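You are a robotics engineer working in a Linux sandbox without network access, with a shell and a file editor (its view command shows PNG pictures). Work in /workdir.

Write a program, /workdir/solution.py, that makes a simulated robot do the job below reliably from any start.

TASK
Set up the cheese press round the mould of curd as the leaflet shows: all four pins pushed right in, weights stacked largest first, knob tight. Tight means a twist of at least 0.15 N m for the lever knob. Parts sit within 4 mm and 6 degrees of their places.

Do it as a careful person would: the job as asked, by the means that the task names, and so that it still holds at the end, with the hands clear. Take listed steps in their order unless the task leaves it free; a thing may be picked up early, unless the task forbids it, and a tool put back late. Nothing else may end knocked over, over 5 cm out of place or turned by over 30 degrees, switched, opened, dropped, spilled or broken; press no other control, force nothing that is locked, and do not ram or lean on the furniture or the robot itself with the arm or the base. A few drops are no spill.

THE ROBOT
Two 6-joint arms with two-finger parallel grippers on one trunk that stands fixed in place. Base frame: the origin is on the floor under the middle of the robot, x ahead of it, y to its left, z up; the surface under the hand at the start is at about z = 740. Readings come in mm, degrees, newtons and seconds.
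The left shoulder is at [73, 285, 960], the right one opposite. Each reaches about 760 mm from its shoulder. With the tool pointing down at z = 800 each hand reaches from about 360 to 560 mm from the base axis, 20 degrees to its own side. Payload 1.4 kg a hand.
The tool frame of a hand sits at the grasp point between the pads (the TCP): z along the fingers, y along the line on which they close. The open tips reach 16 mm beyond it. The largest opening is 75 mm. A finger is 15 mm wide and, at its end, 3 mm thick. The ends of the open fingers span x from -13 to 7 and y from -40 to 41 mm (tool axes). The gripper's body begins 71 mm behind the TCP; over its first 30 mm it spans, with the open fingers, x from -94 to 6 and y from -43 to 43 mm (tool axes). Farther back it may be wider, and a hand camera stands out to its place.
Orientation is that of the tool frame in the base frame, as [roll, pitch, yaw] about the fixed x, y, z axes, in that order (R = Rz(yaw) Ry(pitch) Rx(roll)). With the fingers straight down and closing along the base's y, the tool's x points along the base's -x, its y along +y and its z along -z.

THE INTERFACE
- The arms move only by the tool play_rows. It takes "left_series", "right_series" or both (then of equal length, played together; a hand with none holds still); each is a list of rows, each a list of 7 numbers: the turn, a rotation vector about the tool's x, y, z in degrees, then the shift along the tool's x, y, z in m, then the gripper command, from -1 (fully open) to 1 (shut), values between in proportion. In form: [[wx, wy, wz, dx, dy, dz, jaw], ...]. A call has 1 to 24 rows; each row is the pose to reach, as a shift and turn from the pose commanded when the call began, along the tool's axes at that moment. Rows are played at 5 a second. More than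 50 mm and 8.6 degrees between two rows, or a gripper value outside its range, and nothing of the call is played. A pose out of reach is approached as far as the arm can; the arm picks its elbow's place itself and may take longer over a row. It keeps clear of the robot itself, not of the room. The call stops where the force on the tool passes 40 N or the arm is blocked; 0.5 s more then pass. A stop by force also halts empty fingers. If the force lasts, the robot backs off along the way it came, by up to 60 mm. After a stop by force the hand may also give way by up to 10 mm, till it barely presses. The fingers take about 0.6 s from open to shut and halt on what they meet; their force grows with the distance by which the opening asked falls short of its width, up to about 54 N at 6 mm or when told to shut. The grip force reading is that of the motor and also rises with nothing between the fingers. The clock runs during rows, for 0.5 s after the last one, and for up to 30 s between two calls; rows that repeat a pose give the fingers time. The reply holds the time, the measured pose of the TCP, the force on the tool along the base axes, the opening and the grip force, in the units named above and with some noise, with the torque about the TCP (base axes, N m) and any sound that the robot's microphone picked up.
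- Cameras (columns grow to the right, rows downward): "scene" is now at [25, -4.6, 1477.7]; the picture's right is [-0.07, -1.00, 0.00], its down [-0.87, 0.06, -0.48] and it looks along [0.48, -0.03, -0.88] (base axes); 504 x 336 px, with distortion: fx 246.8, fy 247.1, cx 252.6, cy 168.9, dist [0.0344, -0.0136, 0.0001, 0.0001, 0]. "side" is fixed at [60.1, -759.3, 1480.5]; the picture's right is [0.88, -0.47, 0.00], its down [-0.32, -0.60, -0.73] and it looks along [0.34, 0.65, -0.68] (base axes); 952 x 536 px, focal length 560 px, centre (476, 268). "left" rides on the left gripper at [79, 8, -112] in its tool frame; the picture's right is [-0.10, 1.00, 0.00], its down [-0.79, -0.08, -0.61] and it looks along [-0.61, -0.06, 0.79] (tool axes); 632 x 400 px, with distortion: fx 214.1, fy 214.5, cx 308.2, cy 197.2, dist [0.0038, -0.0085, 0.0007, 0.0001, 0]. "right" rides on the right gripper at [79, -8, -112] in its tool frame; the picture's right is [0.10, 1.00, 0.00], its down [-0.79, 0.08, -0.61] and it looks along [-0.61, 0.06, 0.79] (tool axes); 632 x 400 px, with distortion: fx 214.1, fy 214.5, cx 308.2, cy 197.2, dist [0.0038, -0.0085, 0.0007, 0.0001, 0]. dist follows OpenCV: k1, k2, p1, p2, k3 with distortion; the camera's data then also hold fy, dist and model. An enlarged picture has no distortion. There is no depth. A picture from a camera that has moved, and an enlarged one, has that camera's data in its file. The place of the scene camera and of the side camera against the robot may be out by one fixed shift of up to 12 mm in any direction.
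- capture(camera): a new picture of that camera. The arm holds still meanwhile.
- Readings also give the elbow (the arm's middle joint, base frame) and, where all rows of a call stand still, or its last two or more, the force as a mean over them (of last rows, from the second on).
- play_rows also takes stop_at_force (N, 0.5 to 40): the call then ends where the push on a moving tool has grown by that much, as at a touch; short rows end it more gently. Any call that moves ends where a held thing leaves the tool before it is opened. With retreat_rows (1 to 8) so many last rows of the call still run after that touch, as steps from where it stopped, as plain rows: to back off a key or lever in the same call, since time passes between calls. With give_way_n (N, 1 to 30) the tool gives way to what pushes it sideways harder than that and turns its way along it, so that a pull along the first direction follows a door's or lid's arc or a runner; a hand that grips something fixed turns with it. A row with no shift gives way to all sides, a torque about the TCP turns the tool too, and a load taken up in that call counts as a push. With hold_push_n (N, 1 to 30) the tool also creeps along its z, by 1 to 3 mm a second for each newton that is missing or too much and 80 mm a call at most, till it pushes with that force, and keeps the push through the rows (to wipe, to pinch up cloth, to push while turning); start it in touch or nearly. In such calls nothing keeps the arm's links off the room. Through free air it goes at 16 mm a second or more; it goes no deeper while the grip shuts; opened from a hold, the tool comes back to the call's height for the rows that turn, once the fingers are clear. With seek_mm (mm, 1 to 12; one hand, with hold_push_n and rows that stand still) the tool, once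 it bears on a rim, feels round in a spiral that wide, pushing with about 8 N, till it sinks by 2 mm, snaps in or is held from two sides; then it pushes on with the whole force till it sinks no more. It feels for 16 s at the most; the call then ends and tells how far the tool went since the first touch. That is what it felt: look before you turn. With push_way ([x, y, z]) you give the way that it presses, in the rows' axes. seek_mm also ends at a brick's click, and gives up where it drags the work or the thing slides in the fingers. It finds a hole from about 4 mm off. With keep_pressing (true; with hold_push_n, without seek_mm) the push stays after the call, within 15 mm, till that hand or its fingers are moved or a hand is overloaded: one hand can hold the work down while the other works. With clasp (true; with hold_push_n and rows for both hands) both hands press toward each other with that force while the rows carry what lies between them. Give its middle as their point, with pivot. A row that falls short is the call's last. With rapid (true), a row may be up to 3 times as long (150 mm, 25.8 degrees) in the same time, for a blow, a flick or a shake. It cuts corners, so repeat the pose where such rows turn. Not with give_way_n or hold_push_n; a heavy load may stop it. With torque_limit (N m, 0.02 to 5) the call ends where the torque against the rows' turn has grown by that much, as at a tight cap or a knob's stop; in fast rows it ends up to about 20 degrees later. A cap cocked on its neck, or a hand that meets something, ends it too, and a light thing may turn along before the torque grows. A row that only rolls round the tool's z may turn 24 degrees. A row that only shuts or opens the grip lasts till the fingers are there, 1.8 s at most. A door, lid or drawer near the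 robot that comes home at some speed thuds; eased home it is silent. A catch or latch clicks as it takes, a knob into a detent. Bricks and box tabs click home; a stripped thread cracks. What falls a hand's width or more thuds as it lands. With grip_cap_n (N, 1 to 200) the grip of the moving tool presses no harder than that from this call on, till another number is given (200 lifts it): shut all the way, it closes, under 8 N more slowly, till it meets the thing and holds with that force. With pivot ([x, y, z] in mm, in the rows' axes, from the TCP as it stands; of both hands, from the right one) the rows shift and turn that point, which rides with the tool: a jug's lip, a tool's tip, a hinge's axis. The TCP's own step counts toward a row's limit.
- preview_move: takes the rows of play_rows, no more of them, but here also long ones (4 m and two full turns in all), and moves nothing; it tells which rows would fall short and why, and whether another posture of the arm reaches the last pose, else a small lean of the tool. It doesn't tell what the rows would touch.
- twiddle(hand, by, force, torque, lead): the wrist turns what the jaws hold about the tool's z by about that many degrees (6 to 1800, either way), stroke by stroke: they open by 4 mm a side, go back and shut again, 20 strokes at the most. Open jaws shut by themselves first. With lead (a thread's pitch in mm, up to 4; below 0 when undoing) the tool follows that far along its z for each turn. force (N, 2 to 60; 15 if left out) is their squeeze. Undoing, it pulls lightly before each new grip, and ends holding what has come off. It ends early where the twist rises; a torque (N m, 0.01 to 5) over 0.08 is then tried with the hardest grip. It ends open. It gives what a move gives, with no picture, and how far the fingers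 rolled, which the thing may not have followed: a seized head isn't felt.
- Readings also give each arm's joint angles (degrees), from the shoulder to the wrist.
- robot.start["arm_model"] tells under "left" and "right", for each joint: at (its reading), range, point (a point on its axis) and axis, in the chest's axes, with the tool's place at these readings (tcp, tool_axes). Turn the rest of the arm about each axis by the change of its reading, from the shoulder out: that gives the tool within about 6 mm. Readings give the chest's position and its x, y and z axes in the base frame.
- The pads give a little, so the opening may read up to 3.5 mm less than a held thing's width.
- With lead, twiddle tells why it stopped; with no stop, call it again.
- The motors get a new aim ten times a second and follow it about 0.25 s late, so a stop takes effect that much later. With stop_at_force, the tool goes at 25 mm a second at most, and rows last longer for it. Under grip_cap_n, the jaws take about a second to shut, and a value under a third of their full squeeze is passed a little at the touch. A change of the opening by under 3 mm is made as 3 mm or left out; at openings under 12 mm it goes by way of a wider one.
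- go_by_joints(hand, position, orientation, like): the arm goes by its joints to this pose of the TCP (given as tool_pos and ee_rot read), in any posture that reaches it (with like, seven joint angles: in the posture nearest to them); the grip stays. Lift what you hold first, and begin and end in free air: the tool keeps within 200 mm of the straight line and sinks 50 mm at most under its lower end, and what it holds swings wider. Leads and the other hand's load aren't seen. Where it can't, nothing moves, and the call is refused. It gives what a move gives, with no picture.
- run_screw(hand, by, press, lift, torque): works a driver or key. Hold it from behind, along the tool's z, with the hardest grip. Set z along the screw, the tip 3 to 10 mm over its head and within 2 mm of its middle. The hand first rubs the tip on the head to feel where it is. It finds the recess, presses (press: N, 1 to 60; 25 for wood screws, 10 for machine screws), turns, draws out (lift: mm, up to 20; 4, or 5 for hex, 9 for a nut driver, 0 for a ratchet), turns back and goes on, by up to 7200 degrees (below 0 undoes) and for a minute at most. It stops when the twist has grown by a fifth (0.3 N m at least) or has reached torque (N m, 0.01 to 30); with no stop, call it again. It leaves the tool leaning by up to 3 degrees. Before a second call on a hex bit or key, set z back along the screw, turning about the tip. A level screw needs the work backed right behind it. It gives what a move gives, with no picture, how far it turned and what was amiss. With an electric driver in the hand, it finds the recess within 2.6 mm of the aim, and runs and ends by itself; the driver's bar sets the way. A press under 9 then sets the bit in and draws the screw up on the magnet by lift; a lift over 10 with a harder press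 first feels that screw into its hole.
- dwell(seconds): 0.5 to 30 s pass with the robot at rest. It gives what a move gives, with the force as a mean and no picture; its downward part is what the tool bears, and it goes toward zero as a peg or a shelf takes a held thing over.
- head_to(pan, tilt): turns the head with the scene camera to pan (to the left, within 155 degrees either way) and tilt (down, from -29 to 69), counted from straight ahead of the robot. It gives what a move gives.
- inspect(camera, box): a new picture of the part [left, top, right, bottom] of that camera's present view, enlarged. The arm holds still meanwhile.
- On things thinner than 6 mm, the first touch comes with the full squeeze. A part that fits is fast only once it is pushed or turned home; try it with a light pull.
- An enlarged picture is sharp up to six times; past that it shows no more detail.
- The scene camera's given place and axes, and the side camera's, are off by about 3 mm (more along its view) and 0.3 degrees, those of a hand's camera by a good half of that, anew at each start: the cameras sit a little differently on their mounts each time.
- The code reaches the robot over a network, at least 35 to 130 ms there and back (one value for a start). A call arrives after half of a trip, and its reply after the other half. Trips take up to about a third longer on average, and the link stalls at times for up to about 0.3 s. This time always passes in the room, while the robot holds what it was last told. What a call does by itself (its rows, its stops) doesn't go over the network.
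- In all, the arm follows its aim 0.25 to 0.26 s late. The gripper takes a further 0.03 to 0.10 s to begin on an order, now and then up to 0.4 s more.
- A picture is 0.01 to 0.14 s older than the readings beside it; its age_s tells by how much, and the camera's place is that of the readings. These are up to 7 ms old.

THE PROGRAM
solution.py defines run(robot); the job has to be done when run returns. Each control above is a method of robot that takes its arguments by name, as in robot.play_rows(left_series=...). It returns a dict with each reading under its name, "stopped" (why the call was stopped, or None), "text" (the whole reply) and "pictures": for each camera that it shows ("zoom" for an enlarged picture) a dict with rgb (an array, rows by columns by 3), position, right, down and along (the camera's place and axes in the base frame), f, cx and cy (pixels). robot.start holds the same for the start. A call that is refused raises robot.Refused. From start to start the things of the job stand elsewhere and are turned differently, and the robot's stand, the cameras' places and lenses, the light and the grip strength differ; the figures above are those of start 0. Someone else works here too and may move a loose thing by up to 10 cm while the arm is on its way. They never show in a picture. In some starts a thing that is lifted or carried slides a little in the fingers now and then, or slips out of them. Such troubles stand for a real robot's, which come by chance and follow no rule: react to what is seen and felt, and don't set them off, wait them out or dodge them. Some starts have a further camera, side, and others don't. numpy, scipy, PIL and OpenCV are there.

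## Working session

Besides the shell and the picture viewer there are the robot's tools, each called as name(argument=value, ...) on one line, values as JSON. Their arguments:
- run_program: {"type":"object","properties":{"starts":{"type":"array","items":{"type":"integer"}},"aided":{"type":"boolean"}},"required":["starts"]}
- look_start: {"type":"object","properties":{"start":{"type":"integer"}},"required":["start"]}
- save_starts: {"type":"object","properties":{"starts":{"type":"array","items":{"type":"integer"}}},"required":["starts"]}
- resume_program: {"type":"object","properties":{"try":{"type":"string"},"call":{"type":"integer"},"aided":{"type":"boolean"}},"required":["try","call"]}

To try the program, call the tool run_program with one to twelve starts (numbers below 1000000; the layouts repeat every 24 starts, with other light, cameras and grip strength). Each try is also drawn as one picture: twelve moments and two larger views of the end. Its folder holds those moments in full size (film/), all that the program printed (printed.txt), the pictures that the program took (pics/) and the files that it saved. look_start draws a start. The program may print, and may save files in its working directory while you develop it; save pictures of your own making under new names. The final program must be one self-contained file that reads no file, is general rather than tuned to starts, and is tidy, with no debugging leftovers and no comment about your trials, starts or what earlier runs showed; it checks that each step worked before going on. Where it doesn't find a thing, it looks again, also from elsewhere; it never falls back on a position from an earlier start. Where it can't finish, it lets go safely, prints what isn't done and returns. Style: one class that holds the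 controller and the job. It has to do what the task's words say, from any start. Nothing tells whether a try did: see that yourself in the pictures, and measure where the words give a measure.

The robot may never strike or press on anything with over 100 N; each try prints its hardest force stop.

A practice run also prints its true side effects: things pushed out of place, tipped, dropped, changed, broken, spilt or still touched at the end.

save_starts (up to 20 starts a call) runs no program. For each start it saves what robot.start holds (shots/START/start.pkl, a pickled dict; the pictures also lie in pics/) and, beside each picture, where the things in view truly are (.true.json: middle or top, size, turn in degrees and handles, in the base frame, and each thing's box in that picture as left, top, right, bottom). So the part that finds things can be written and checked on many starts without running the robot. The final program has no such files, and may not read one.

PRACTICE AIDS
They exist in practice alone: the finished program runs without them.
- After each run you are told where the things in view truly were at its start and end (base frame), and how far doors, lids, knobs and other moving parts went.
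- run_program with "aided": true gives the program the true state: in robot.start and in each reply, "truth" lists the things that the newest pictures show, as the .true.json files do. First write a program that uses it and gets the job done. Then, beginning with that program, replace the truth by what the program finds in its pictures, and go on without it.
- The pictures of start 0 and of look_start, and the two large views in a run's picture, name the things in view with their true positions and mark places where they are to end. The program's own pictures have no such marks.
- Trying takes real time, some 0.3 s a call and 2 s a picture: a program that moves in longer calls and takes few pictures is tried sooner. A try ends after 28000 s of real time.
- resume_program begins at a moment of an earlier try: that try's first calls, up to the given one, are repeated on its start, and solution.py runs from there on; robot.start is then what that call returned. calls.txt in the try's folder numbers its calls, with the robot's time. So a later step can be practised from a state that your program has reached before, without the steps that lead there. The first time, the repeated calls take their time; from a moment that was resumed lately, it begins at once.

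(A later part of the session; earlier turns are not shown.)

View /workdir/v/a.png

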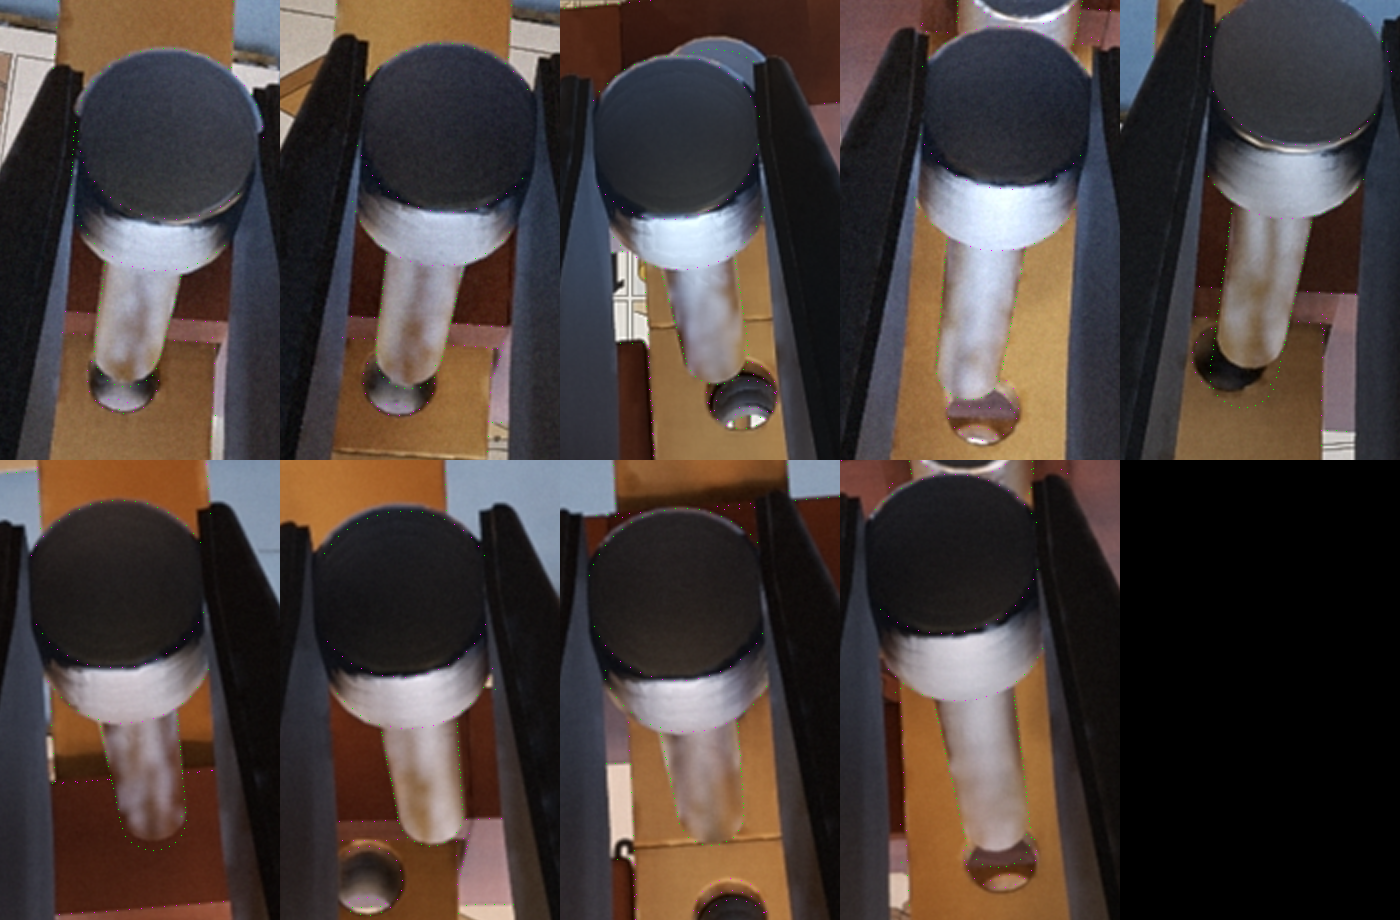

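```bash
cd /workdir && wc -l src/*.py && cat src/a_geom.py src/b_parts.py
```

```text
  233 src/a_geom.py
   80 src/b_parts.py
  202 src/c_vision.py
  117 src/d_arm.py
  369 src/e_plan.py
  149 src/f_search.py
  285 src/g_control.py
  373 src/h_job.py
 1808 total
"""Sets up a lever cheese press with two soft arms.

The parts are known by their shapes. Their outlines are fitted to the pictures of the head's camera to lay
out the table, and to those of the hands' cameras to tell where a hand and what it holds truly are.
Lengths are in mm, poses are 4 x 4 matrices in the base frame, angles are in degrees unless said otherwise.
"""
import itertools
from types import SimpleNamespace as Record

import cv2
import numpy as np
from scipy.ndimage import distance_transform_edt
from scipy.sparse.csgraph import dijkstra
from scipy.spatial import ConvexHull
from scipy.spatial.transform import Rotation

X, Y, Z = np.eye(3)
TABLE = 740.0
Trouble = type("Trouble", (Exception,), {"__doc__": "A step went wrong and has to be taken up anew."})


# ---------------------------------------------------------------------------------------------- poses

def unit(v):
    return v / (np.linalg.norm(v, axis=-1, keepdims=True) + 1e-12)


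def turn(vector):
    """The matrix of a rotation vector given in degrees."""
    return cv2.Rodrigues(np.radians(np.asarray(vector, float)))[0]


def turn_of(matrix):
    return Rotation.from_matrix(matrix[:3, :3]).as_rotvec(degrees=True)


def pose(position=(0, 0, 0), rotation=None):
    result = np.eye(4)
    result[:3, 3] = position
    if rotation is not None:
        result[:3, :3] = rotation
    return result


def upright(position, yaw=0.0):
    return pose(position, turn(Z * yaw))


def inverse(a):
    return pose(-a[:3, :3].T @ a[:3, 3], a[:3, :3].T)


def carry(a, points):
    return np.asarray(points, float) @ a[:3, :3].T + a[:3, 3]


def shifted(a, by):
    return pose(a[:3, 3] + by, a[:3, :3])


def about(centre, vector):
    """The motion that turns by a rotation vector about a point."""
    rotation = turn(vector)
    return pose(centre - rotation @ centre, rotation)


def between(a, b, share):
    return pose(a[:3, 3] + share * (b[:3, 3] - a[:3, 3]), turn(share * turn_of(b @ inverse(a))) @ a[:3, :3])


def apart(a, b):
    """The distance and the angle between two poses."""
    return np.linalg.norm(a[:3, 3] - b[:3, 3]), np.linalg.norm(turn_of(a @ inverse(b)))


def bearing(vector):
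    return np.degrees(np.arctan2(vector[1], vector[0]))


def wrap(angle, period=360.0):
    return (angle + period / 2) % period - period / 2


def angle_between(a, b):
    return np.degrees(np.arccos(np.clip(unit(a) @ unit(b), -1, 1)))


# --------------------------------------------------------------------------------------------- shapes

# Colours are given against the table's: brightness, red over blue and green over both, in logarithms.
COLOURS = dict(table=(0, 0, 0), room=(0.2, 0.4, 0.03), wood=(0, 0.6, 0.04), brown=(-0.3, 0.57, -0.14),
               white=(0, 0.35, 0), steel=(0.15, 0.17, -0.03), curd=(0.1, 0.55, 0.08), black=(-0.45, 0.06, -0.05),
               red=(-0.2, 0.7, -0.42), green=(-0.2, 0.04, 0.33), yellow=(0.12, 0.62, 0.16))
COLOUR = {name: index for index, name in enumerate(COLOURS)}


def hull(corners, colour="black"):
    planes = np.unique(ConvexHull(corners).equations.round(6), axis=0)
    return Record(planes=planes, corners=np.asarray(corners, float), colour=COLOUR[colour], straight=False, rounded=0)


def block(x, y, z, colour="black", rounded=0.0):
    """A box by its spans; a single number is a width about zero."""
    spans = [sorted(s) if np.ndim(s) else [-s / 2, s / 2] for s in (x, y, z)]
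    planes = np.array([[*(sign * axis), -sign * span[sign > 0]]
                       for axis, span in zip(np.eye(3), spans) for sign in (-1, 1)])
    return Record(planes=planes, corners=np.array(list(itertools.product(*spans)), float),
                  colour=COLOUR[colour], straight=True, rounded=rounded)


def rod(radius, span, colour="black", at=(0, 0, 0), axis=Z, rounded=(0, 0)):
    """A cylinder along an axis through a point; the rims of its two ends may be rounded."""
    side = Y if axis[0] else X
    frame = pose(at, np.c_[side, np.cross(axis, side), axis])
    corners = carry(frame, list(itertools.product((-radius, radius), (-radius, radius), span)))
    return Record(planes=None, radius=radius, span=span, frame=frame, back=inverse(frame), rounded=rounded,
                  corners=corners, colour=COLOUR[colour])


def piece_distance(piece, points):
    if piece.planes is not None:
        over = piece.planes[:, :3] @ points.T + piece.planes[:, 3:]
        if not piece.straight:
            return over.max(0)
    else:
        x, y, z = piece.back[:3, :3] @ points.T + piece.back[:3, 3:]
        over = np.array([np.sqrt(x * x + y * y) - piece.radius, np.maximum(piece.span[0] - z, z - piece.span[1])])
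    return np.sqrt((np.maximum(over, 0) ** 2).sum(0)) + np.minimum(over.max(0), 0)


def distance(form, points):
    """The signed distance of points from a shape, in the shape's own axes."""
    result = np.min([piece_distance(piece, points) for piece in form.pieces], axis=0)
    for cut in form.cuts:
        result = np.maximum(result, -piece_distance(cut, points))
    return result


def piece_crossing(piece, origin, rays):
    """Where rays enter and leave a convex piece; they miss it where entering comes later."""
    if piece.planes is not None:
        rate = piece.planes[:, :3] @ rays.T + 1e-12
        at = -(piece.planes @ np.r_[origin, 1])[:, None] / rate
        return np.where(rate < 0, at, -np.inf).max(0), np.where(rate > 0, at, np.inf).min(0)
    start, way = carry(piece.back, origin), piece.back[:3, :3] @ rays.T + 1e-12
    square, along = (way[:2] ** 2).sum(0), start[:2] @ way[:2]
    gap = along ** 2 - square * (start[:2] @ start[:2] - piece.radius ** 2)
    root = np.sqrt(np.maximum(gap, 0))
    ends = (np.array(piece.span)[:, None] - start[2]) / way[2]
    enter, leave = np.maximum((-along - root) / square, ends.min(0)), np.minimum((root - along) / square, ends.max(0))
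    return np.where(gap > 0, enter, np.inf), leave


def cast(things, origin, rays):
    """How far each unit ray goes, and the colour that it meets."""
    reach = np.where(rays[:, 2] < -0.05, (TABLE - origin[2]) / np.minimum(rays[:, 2], -0.05), 1e4)
    colour = np.where(reach < 1e4, COLOUR["table"], COLOUR["room"])
    reach = np.full(len(rays), 1e4)
    for thing in things:
        form, start, way = thing.form, carry(inverse(thing.pose), origin), rays @ thing.pose[:3, :3]
        toward = form.centre - start
        near = np.flatnonzero(toward @ toward - (way @ toward) ** 2 < form.radius ** 2)
        if not len(near):
            continue
        way = way[near]
        gaps = [piece_crossing(cut, start, way) for cut in form.cuts]
        for piece in form.pieces:
            enter, leave = piece_crossing(piece, start, way)
            for gap_in, gap_out in gaps:
                enter = np.where((gap_in <= enter) & (enter < gap_out), gap_out, enter)
            first = (enter < leave) & (enter > 0) & (enter < reach[near])
            reach[near[first]], colour[near[first]] = enter[first], piece.colour
    return reach, colour


def steps(low, high, spacing):
    count = max(1, round((high - low) / spacing))
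    return low + (np.arange(count) + 0.5) * (high - low) / count


def piece_edges(piece, spacing):
    """Points on a piece's edges, each with the edge's direction, its two faces' normals and its rounding."""
    rows = []
    if piece.planes is None:
        axes = piece.frame[:3, :3]
        for end, rounded, face in zip(piece.span, piece.rounded, (-Z, Z)):
            for angle in steps(0, 2 * np.pi, min(spacing / piece.radius, 0.3)):
                out = np.array([np.cos(angle), np.sin(angle), 0])
                rows.append(np.r_[carry(piece.frame, out * piece.radius + Z * end), axes @ np.cross(Z, out),
                                  axes @ out, axes @ face, rounded])
    else:
        touching = np.abs(piece.corners @ piece.planes[:, :3].T + piece.planes[:, 3]) < 1e-2
        for i, j in itertools.combinations(range(len(piece.planes)), 2):
            ends, faces = piece.corners[touching[:, i] & touching[:, j]], piece.planes[[i, j], :3]
            if len(ends) == 2 and faces[0] @ faces[1] < 0.8:
                way, length = unit(ends[1] - ends[0]), np.linalg.norm(ends[1] - ends[0])
                rows += [np.r_[ends[0] + along * way, way, *faces, piece.rounded] for along in steps(0, length, spacing)]
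    return np.array(rows, float).reshape(-1, 13)


def shape(pieces, cuts=(), rims=(), spacing=1.5):
    """A solid made of pieces less cuts, with points along its true edges; rims add only their edges."""
    form = Record(pieces=list(pieces), cuts=list(cuts), spacing=spacing)
    corners = np.vstack([piece.corners for piece in pieces])
    form.low, form.high = corners.min(0), corners.max(0)
    form.centre, form.radius = (form.low + form.high) / 2, np.linalg.norm(form.high - form.low) / 2
    rows = np.vstack([piece_edges(piece, spacing) for piece in [*pieces, *cuts, *rims]])
    filled = sum(distance(form, rows[:, :3] + 0.2 * (i * rows[:, 6:9] + j * rows[:, 9:12])) < 0
                 for i in (-1, 1) for j in (-1, 1))
    rows[filled != 1, 12] = 0
    form.edges = rows[filled % 2 == 1]
    return form


def outline(form, eye):
    """A shape's edges as seen from the eye: points as if sharp, points as rounded, and directions."""
    sharp, tangent, rounded = form.edges[:, :3], form.edges[:, 3:6], form.edges[:, 12:]
    corner = form.edges[:, 6:9] + form.edges[:, 9:12]
    grazing = unit(np.cross(sharp - eye, tangent))
    lean = (grazing * corner).sum(1, keepdims=True)
    bulge = np.where(np.abs(lean) > 1, grazing * np.sign(lean), unit(corner))
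    rows = [np.c_[sharp, sharp + rounded * (bulge - corner), tangent][((np.abs(lean) > 1) | (rounded < 2))[:, 0]]]
    for piece in form.pieces:
        if piece.planes is None:
            local, axes = carry(piece.back, eye), piece.frame[:3, :3]
            spread = np.arccos(min(piece.radius / (np.hypot(*local[:2]) + 1e-9), 1))
            heights = steps(piece.span[0] + piece.rounded[0], piece.span[1] - piece.rounded[1], form.spacing)
            for angle in np.arctan2(local[1], local[0]) + np.array([-spread, spread]):
                out = np.array([np.cos(angle), np.sin(angle), 0])
                line = carry(piece.frame, out * piece.radius + np.outer(heights, Z))
                line = line[np.abs(distance(form, line + 0.2 * axes @ out) - 0.2) < 0.1]
                rows.append(np.c_[line, line, np.tile(axes[:, 2], (len(line), 1))])
    return np.split(np.vstack(rows), 3, axis=1)


# ---------------------------------------------------------------------------------------------- parts
# Each part has its origin in the middle of its underside. The frame's x runs toward the long end of its base,
# and its front, where the pins go in, faces its -y. A pin has its origin in its middle, and x toward its tip.

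BASE_TOP, SHOULDER, POST_TOP = 30.0, 134.0, 220.0
POSTS, AXIS = (-115.0, 55.0), -30.0
HOLES = ((POSTS[0], 158.0), (POSTS[1], 158.0), (POSTS[0], 188.5), (POSTS[1], 206.8))
PIVOT, SPINDLE, LEVER_HEIGHT = -93.8, 141.2, 20.0
THREAD_START, THREAD_END = 75.0, 68.0  # the knob's underside above the lever's
WEIGHTS = dict(black=28.0, red=25.0, green=22.0, yellow=19.0)
FINGER = np.array([(-62, -84, 27), (-38, -38, 20), (-8, -16, 7.5), (16, -4, 2.5)])  # z, least x and thickness


def frame_shape():
    pieces, cuts, rims = [block(320, 150, (0, BASE_TOP), "wood", 3.0)], [], []
    for x, floor in zip(POSTS, (178, 167.5)):
        span = (x - 12, x + 12)
        pieces += [block(span, 44, (BASE_TOP, SHOULDER), "wood", 1.2), block(span, 30, (SHOULDER, floor), "wood", 0.3)]
        pieces += [block(span, (9 * side, 15 * side), (floor, POST_TOP), "wood", 0.3) for side in (-1, 1)]
    pieces += [rod(4, (BASE_TOP, 36.4), "brown", (AXIS + i, j, 0), rounded=(0, 1.9))
               for i, j in itertools.product((-44.7, 44.7), repeat=2)]
    for x, z in HOLES:
        cuts.append(rod(4.7, (-30, 30), at=(x, 0, z), axis=Y))
        rims += [rod(4.7, (-half, half), at=(x, 0, z), axis=Y) for half in (9, 15)]
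    return shape(pieces, cuts, rims, spacing=2.0)


def cup_shape(radius, height, floor, colour):
    return shape([rod(radius, (0, height), colour)], [rod(radius - 3.2, (floor, 99))], [rod(radius - 3.2, (-9, height))])


def bar_shape():
    holes = [[rod(10.6, z)] + [block((x - 12.6, x + 12.6), 31.2, z) for x in (-85, 85)] for z in ((-9, 30), (0, 18))]
    return shape([block(220, 50, (0, 18), "brown", 0.3)], *holes)


def lever_shape():
    beam, end = (0, LEVER_HEIGHT), (SPINDLE, 0, 0)
    return shape([block((-157.5, -106.8), 30, (0, 36), "brown", 1.5), block((-106.8, SPINDLE), 16, beam, "brown", 1.0),
                  block((-81.2, -73.2), 26, beam, "brown", 1.0), rod(16, beam, "brown", end),
                  rod(5, (LEVER_HEIGHT, 68), "steel", end), rod(4, (68, 82), "steel", end, rounded=(0, 0.7))],
                 *[[rod(4.6, (-half, half), at=(PIVOT, 0, 10), axis=Y)] for half in (20, 8)])


def knob_shape():
    lobes = [rod(5.05, (17, 29), at=turn(Z * angle) @ X * 11.65, rounded=(1, 1)) for angle in range(0, 360, 60)]
    return shape([rod(8.7, (0, 17)), rod(13.8, (17, 29), rounded=(1, 1)), *lobes], spacing=1.0)


SHAPES = dict(
    frame=frame_shape(), bar=bar_shape(), lever=lever_shape(), knob=knob_shape(),
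    pan=cup_shape(58, 20, 4, "steel"), mould=cup_shape(42, 70, 40, "white"),
    follower=shape([rod(38, (0, 10), "wood", rounded=(1.4, 1.4)), rod(17, (10, 42), "wood")],
                   [rod(10.6, (32, 99))], [rod(10.6, (-9, 42))]),
    plunger=shape([rod(10, (0, 74), "wood", rounded=(1.7, 1.7))]),
    pin=shape([rod(8, (-35, -21.5), "steel", axis=X, rounded=(0.9, 0.9)),
               rod(4, (-21.5, 35), "steel", axis=X, rounded=(0, 1.9))], spacing=1.0),
    rack=shape([block((-20, 34), 165, (0, 4), "wood")]),
    leaflet=shape([hull([(x, y, z) for y in (-210, 210) for x, z in ((0, 0), (140, 0), (140, 263))], "white")], spacing=6.0),
    unseen=shape([block((360, 900), 1600, (TABLE, 965))], spacing=500),
    robot=shape([block((-95, 168), 856, (780, 848)), rod(45, (840, 1500), at=(-45, 0, 0)),
                 *[rod(50, (840, 1010), at=(60, y, 0)) for y in (-300, 300)]], spacing=500),
    **{name: shape([rod(radius, (0, 12), name)], [rod(5.6, (-9, 20))], [rod(5.6, (0, 12))], spacing=1.0)
       for name, radius in WEIGHTS.items()})


RACK_PLACES = [pose((0, y, 9)) for y in (-62.3, -20.8, 20.8, 62.3)]
SHAPES["full rack"] = shape([block((-20, 34), 165, (0, 4), "wood")] + [
    rod(radius, span, "steel", place[:3, 3], X) for place in RACK_PLACES for radius, span in ((8, (-35, -21.5)), (4, (-21.5, 35)))])


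def hand_shape(opening, spacing=50.0):
    """The fingers and the gripper's body in tool axes."""
    pieces = [block((-94, 6), 86, (-101, -71)), block((-94, 6), opening + 54, (-74, -62))]
    for side in (-1, 1):
        rings = [[(x, side * (opening / 2 + y), z) for x in (low, 6) for y in (0, thick)] for z, low, thick in FINGER]
        pieces += [hull(near + far) for near, far in zip(rings, rings[1:])]
    return shape(pieces, spacing=spacing)
```

```bash
cd /workdir && cat src/c_vision.py
```

```text
# --------------------------------------------------------------------------------------------- vision

FEATURES = np.array([[0.25, 0.25, 0.25], [0.7, 0.0, -0.7], [-0.5, 1.0, -0.5]])


def contrast_table():
    """For each pair of colours, the way in which the features must change from one to the other, if known."""
    values = np.array(list(COLOURS.values()), float)
    change = values[None] - values[:, None]
    dark = np.arange(len(values)) == COLOUR["black"]
    change[..., 0] *= np.where(dark[None] | dark[:, None], 1.0, 0.15)
    return np.where(np.linalg.norm(change, axis=-1, keepdims=True) > 0.3, unit(change), 0.0)


CONTRAST = contrast_table()


def make_view(picture):
    rgb = picture["rgb"].astype(np.float32)
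    axes = Rotation.from_matrix(np.c_[picture["right"], picture["down"], picture["along"]]).as_matrix()
    return Record(pose=pose(picture["position"], axes), rgb=rgb, size=np.array(rgb.shape[1::-1]), slopes={},
                  focal=np.array([picture["f"], picture.get("fy", picture["f"])]),
                  middle=np.array([picture["cx"], picture["cy"]]) - 0.5, bend=picture.get("dist", np.zeros(5)))


def project(view, points):
    """Pixels and depths of points."""
    local = carry(inverse(view.pose), points)
    flat = np.clip(local[..., :2] / np.maximum(local[..., 2:], 1.0), -2, 2)
    square = np.minimum((flat ** 2).sum(-1, keepdims=True), 3.4)
    flat = flat * (1 + view.bend[0] * square + view.bend[1] * square ** 2) \
        + 2 * flat * (flat @ view.bend[[3, 2]])[..., None] + square * view.bend[[3, 2]]
    return flat * view.focal + view.middle, local[..., 2]


def zoom_box(view, points, least):
    """The part of a view that shows the points, no smaller than a share of it."""
    pixels = project(view, points)[0]
    low, high = pixels.min(0), pixels.max(0)
    half = view.size / 2 * np.clip(((high - low + 16) / view.size).max(), least, 1)
    middle = np.clip((low + high) / 2, half, view.size - half)
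    return [int(value) for value in np.r_[middle - half, middle + half]]


def slopes(view, blur):
    """The picture's slopes along its columns and rows, in features and relative to its brightness."""
    if blur not in view.slopes:
        smooth = cv2.GaussianBlur(view.rgb, (0, 0), blur)
        level = cv2.GaussianBlur(view.rgb.mean(2), (0, 0), 2.5 * blur)[..., None] + 25
        features = smooth @ FEATURES.T.astype(np.float32)
        view.slopes[blur] = [cv2.Sobel(features, cv2.CV_32F, *way) * (blur + 0.5) * 0.3 / level
                             for way in ((1, 0), (0, 1))]
    return view.slopes[blur]


def response(view, edges, pixels, blur):
    """How strongly the picture shows each edge at each of its pixels (edges by trials by 2)."""
    grid = pixels.astype(np.float32)
    across, down = [cv2.remap(image, grid, None, cv2.INTER_LINEAR) for image in slopes(view, blur)]
    change = across * edges.normal[:, None, :1] + down * edges.normal[:, None, 1:]
    along = down * edges.normal[:, None, :1] - across * edges.normal[:, None, 1:]
    known = edges.contrast.any(1)[:, None]
    strength = np.where(known, (change * edges.contrast[:, None]).sum(2), 0.7 * np.linalg.norm(change, axis=2))
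    return np.maximum(strength - 0.5 * np.linalg.norm(along, axis=2), 0)


def visible_edges(view, things, screens, gap=3.0):
    """Points on the things' edges that the view should show, about gap pixels apart."""
    eye, rows = view.pose[:3, 3], []
    for index, thing in enumerate(things):
        sharp, own, tangents = outline(thing.form, carry(inverse(thing.pose), eye))
        points, ways = carry(thing.pose, sharp), tangents @ thing.pose[:3, :3].T
        pixels, depth = project(view, points)
        length = np.linalg.norm(project(view, points + ways * thing.form.spacing)[0] - pixels, axis=1)
        keep = (depth > 20) & (pixels > 3).all(1) & (pixels < view.size - 4).all(1)
        keep &= (np.arange(len(own)) * 0.618 % 1 < length / gap) & (length * depth > 0.2 * view.focal[0])
        rows.append(np.c_[own, tangents, points, ways, depth, np.full(len(own), index)][keep])
    rows = np.vstack(rows)
    sight = rows[:, 6:9] - eye
    span = np.linalg.norm(sight, axis=1)
    aside = unit(np.cross(sight, rows[:, 9:12])) * (1.2 * rows[:, 12:13] / view.focal[0])
    reach, colour = cast([*things, *screens], eye, unit(np.vstack([sight, sight - aside, sight + aside])))
    reach, colour = reach.reshape(3, -1), colour.reshape(3, -1)
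    keep = (reach[0] > span - 1.5 - 2.5 * np.sqrt(np.linalg.norm(aside, axis=1))) & (reach.min(0) > span - 15)
    edges = Record(own=rows[keep, :3], tangent=rows[keep, 3:6], owner=rows[keep, 13].astype(int),
                   contrast=CONTRAST[colour[1, keep], colour[2, keep]])
    place_edges(view, things, edges)
    return edges


def place_edges(view, things, edges):
    poses = np.array([thing.pose for thing in things])[edges.owner]
    edges.point = np.einsum("nij,nj->ni", poses[:, :3, :3], edges.own) + poses[:, :3, 3]
    ways = np.einsum("nij,nj->ni", poses[:, :3, :3], edges.tangent)
    edges.pixel, edges.depth = project(view, edges.point)
    along = unit(project(view, edges.point + 0.3 * ways)[0] - edges.pixel)
    edges.normal = np.c_[-along[:, 1], along[:, 0]]


def freedom(members, centre, turns, shifts, axes=np.eye(3)):
    """Lets things or views move together; turns and shifts say how far that is likely, about or along each axis."""
    spread = np.diag(np.r_[np.broadcast_to(turns, 3), np.broadcast_to(shifts, 3)].astype(float))
    return Record(members=members, centre=np.array(centre, float),
                  modes=np.kron(np.eye(2), axes) @ spread[:, spread.any(0)])


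def pixel_rates(view, things, edges, freedoms):
    """How the edges' pixels move with each mode of each freedom (edges by 2 by modes)."""
    local = carry(inverse(view.pose), edges.point)
    lens = np.zeros((len(local), 2, 3))
    lens[:, 0, 0], lens[:, 1, 1], lens[:, :, 2] = 1, 1, -local[:, :2] / local[:, 2:]
    lens = lens * (view.focal / local[:, 2:])[..., None] @ view.pose[:3, :3].T
    blocks = []
    for free in freedoms:
        moves = np.array([any(item is member for member in free.members) for item in [*things, view]], float)
        arm = (edges.point - free.centre)[:, None]
        motion = np.cross(np.radians(free.modes[:3].T)[None], arm) + free.modes[3:].T
        blocks.append(lens @ motion.transpose(0, 2, 1) * (moves[edges.owner] - moves[-1])[:, None, None])
    return np.concatenate(blocks, axis=2)


def apply_step(freedoms, step):
    for free in freedoms:
        twist, step = free.modes @ step[:free.modes.shape[1]], step[free.modes.shape[1]:]
        motion = shifted(about(free.centre, twist[:3]), twist[3:])
        for member in free.members:
            member.pose = motion @ member.pose


def rough_step(view, things, screens, freedoms):
    """The move within the freedoms that lays the edges best on the picture, by ever narrower random trials."""
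    edges = visible_edges(view, things, screens, gap=6.0)
    size = sum(free.modes.shape[1] for free in freedoms)
    keep = pixel_rates(view, things, edges, freedoms).any((1, 2))
    if keep.sum() < 8:
        return np.zeros(size)
    keep &= np.arange(len(keep)) * 0.382 % 1 < 260 / keep.sum()
    edges = Record(**{name: values[keep] for name, values in vars(edges).items()})
    rates = pixel_rates(view, things, edges, freedoms).astype(np.float32)
    power, ways = np.linalg.eigh(np.einsum("nai,naj->ij", rates, rates) / len(rates))
    rng, trials = np.random.default_rng(0), np.zeros((1, size))
    for blur, count, reach in ((3.0, 1500, np.inf), (3.0, 500, 4.0), (1.5, 500, 2.5), (1.5, 400, 1.2)):
        spread = ways * np.minimum(reach / np.sqrt(np.maximum(power, 1e-9)), 1.2 if reach == np.inf else 0.5)
        fresh = trials[rng.integers(len(trials), size=count)] + rng.normal(size=(count, size)) @ spread.T
        trials = np.vstack([trials, fresh])
        strength = response(view, edges, edges.pixel[:, None] + (rates @ trials.T).transpose(0, 2, 1), blur)
        score = (strength / (strength + 0.1)).mean(0) - 0.002 * (trials ** 2).sum(1)
        trials = trials[np.argsort(-score)[:12]]
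    return trials[0]


def edge_peaks(view, edges, width):
    """The four likeliest places of each edge along its normal, with their weights."""
    offsets = np.arange(-width, width + 0.1, 0.5)
    strength = response(view, edges, edges.pixel[:, None] + offsets[:, None] * edges.normal[:, None], 0.7)
    before, here, after = strength[:, :-2], strength[:, 1:-1], strength[:, 2:]
    weight = np.where((here > before) & (here >= after) & (here > 0.02), here ** 2 / (here ** 2 + 0.005), 0)
    place = offsets[1:-1] + 0.25 * (after - before) / np.maximum(2 * here - before - after, 1e-6)
    best = np.argsort(-weight, axis=1)[:, :4]
    return np.take_along_axis(place, best, 1), np.take_along_axis(weight, best, 1)


def fit(views, things, freedoms, screens=(), rough=0, widths=(8, 4, 2.5)):
    """Moves things and views within their freedoms till the edges lie on the pictures.

    The first few freedoms, as many as rough says, are searched widely one by one before all are refined together.
    Gives each thing the number of its edge points in view and the share of them that the pictures bear out,
    and returns the covariance of the modes.
    """
    size = sum(free.modes.shape[1] for free in freedoms)
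    total, firmness = np.zeros(size), np.eye(size)
    for free, first in zip(freedoms[:rough], np.cumsum([0] + [free.modes.shape[1] for free in freedoms])):
        step = rough_step(views[0], things, screens, [free])
        apply_step([free], step)
        total[first:first + len(step)] = step
    for width in widths:
        seen = [(view, visible_edges(view, things, screens)) for view in views]
        seen = [(view, edges) for view, edges in seen if len(edges.owner)]
        if not seen:
            for thing in things:
                thing.seen, thing.support = 0, 0.0
            return firmness
        rates = np.vstack([np.einsum("na,nai->ni", edges.normal, pixel_rates(view, things, edges, freedoms))
                           for view, edges in seen])
        place, weight = map(np.vstack, zip(*[edge_peaks(view, edges, width) for view, edges in seen]))
        step = np.zeros(size)
        for spread in np.geomspace(width / 2, max(width / 6, 0.6), 10):
            miss = place - (rates @ step)[:, None]
            share = weight * np.exp(-0.5 * (miss / spread) ** 2)
            share /= (share.sum(1, keepdims=True) + 0.15) * 4 * spread ** 2
            firmness = rates.T @ (rates * share.sum(1, keepdims=True)) + np.eye(size)
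            step += np.linalg.solve(firmness, rates.T @ (share * miss).sum(1) - total - step)
        apply_step(freedoms, step)
        total += step
    owner = np.concatenate([edges.owner for _, edges in seen])
    borne = (weight * (np.abs(place - (rates @ step)[:, None]) < 1.0)).max(1)
    for index, thing in enumerate(things):
        thing.seen = int((owner == index).sum())
        thing.support = borne[owner == index].sum() / max(thing.seen, 1)
    return np.linalg.inv(firmness)
```

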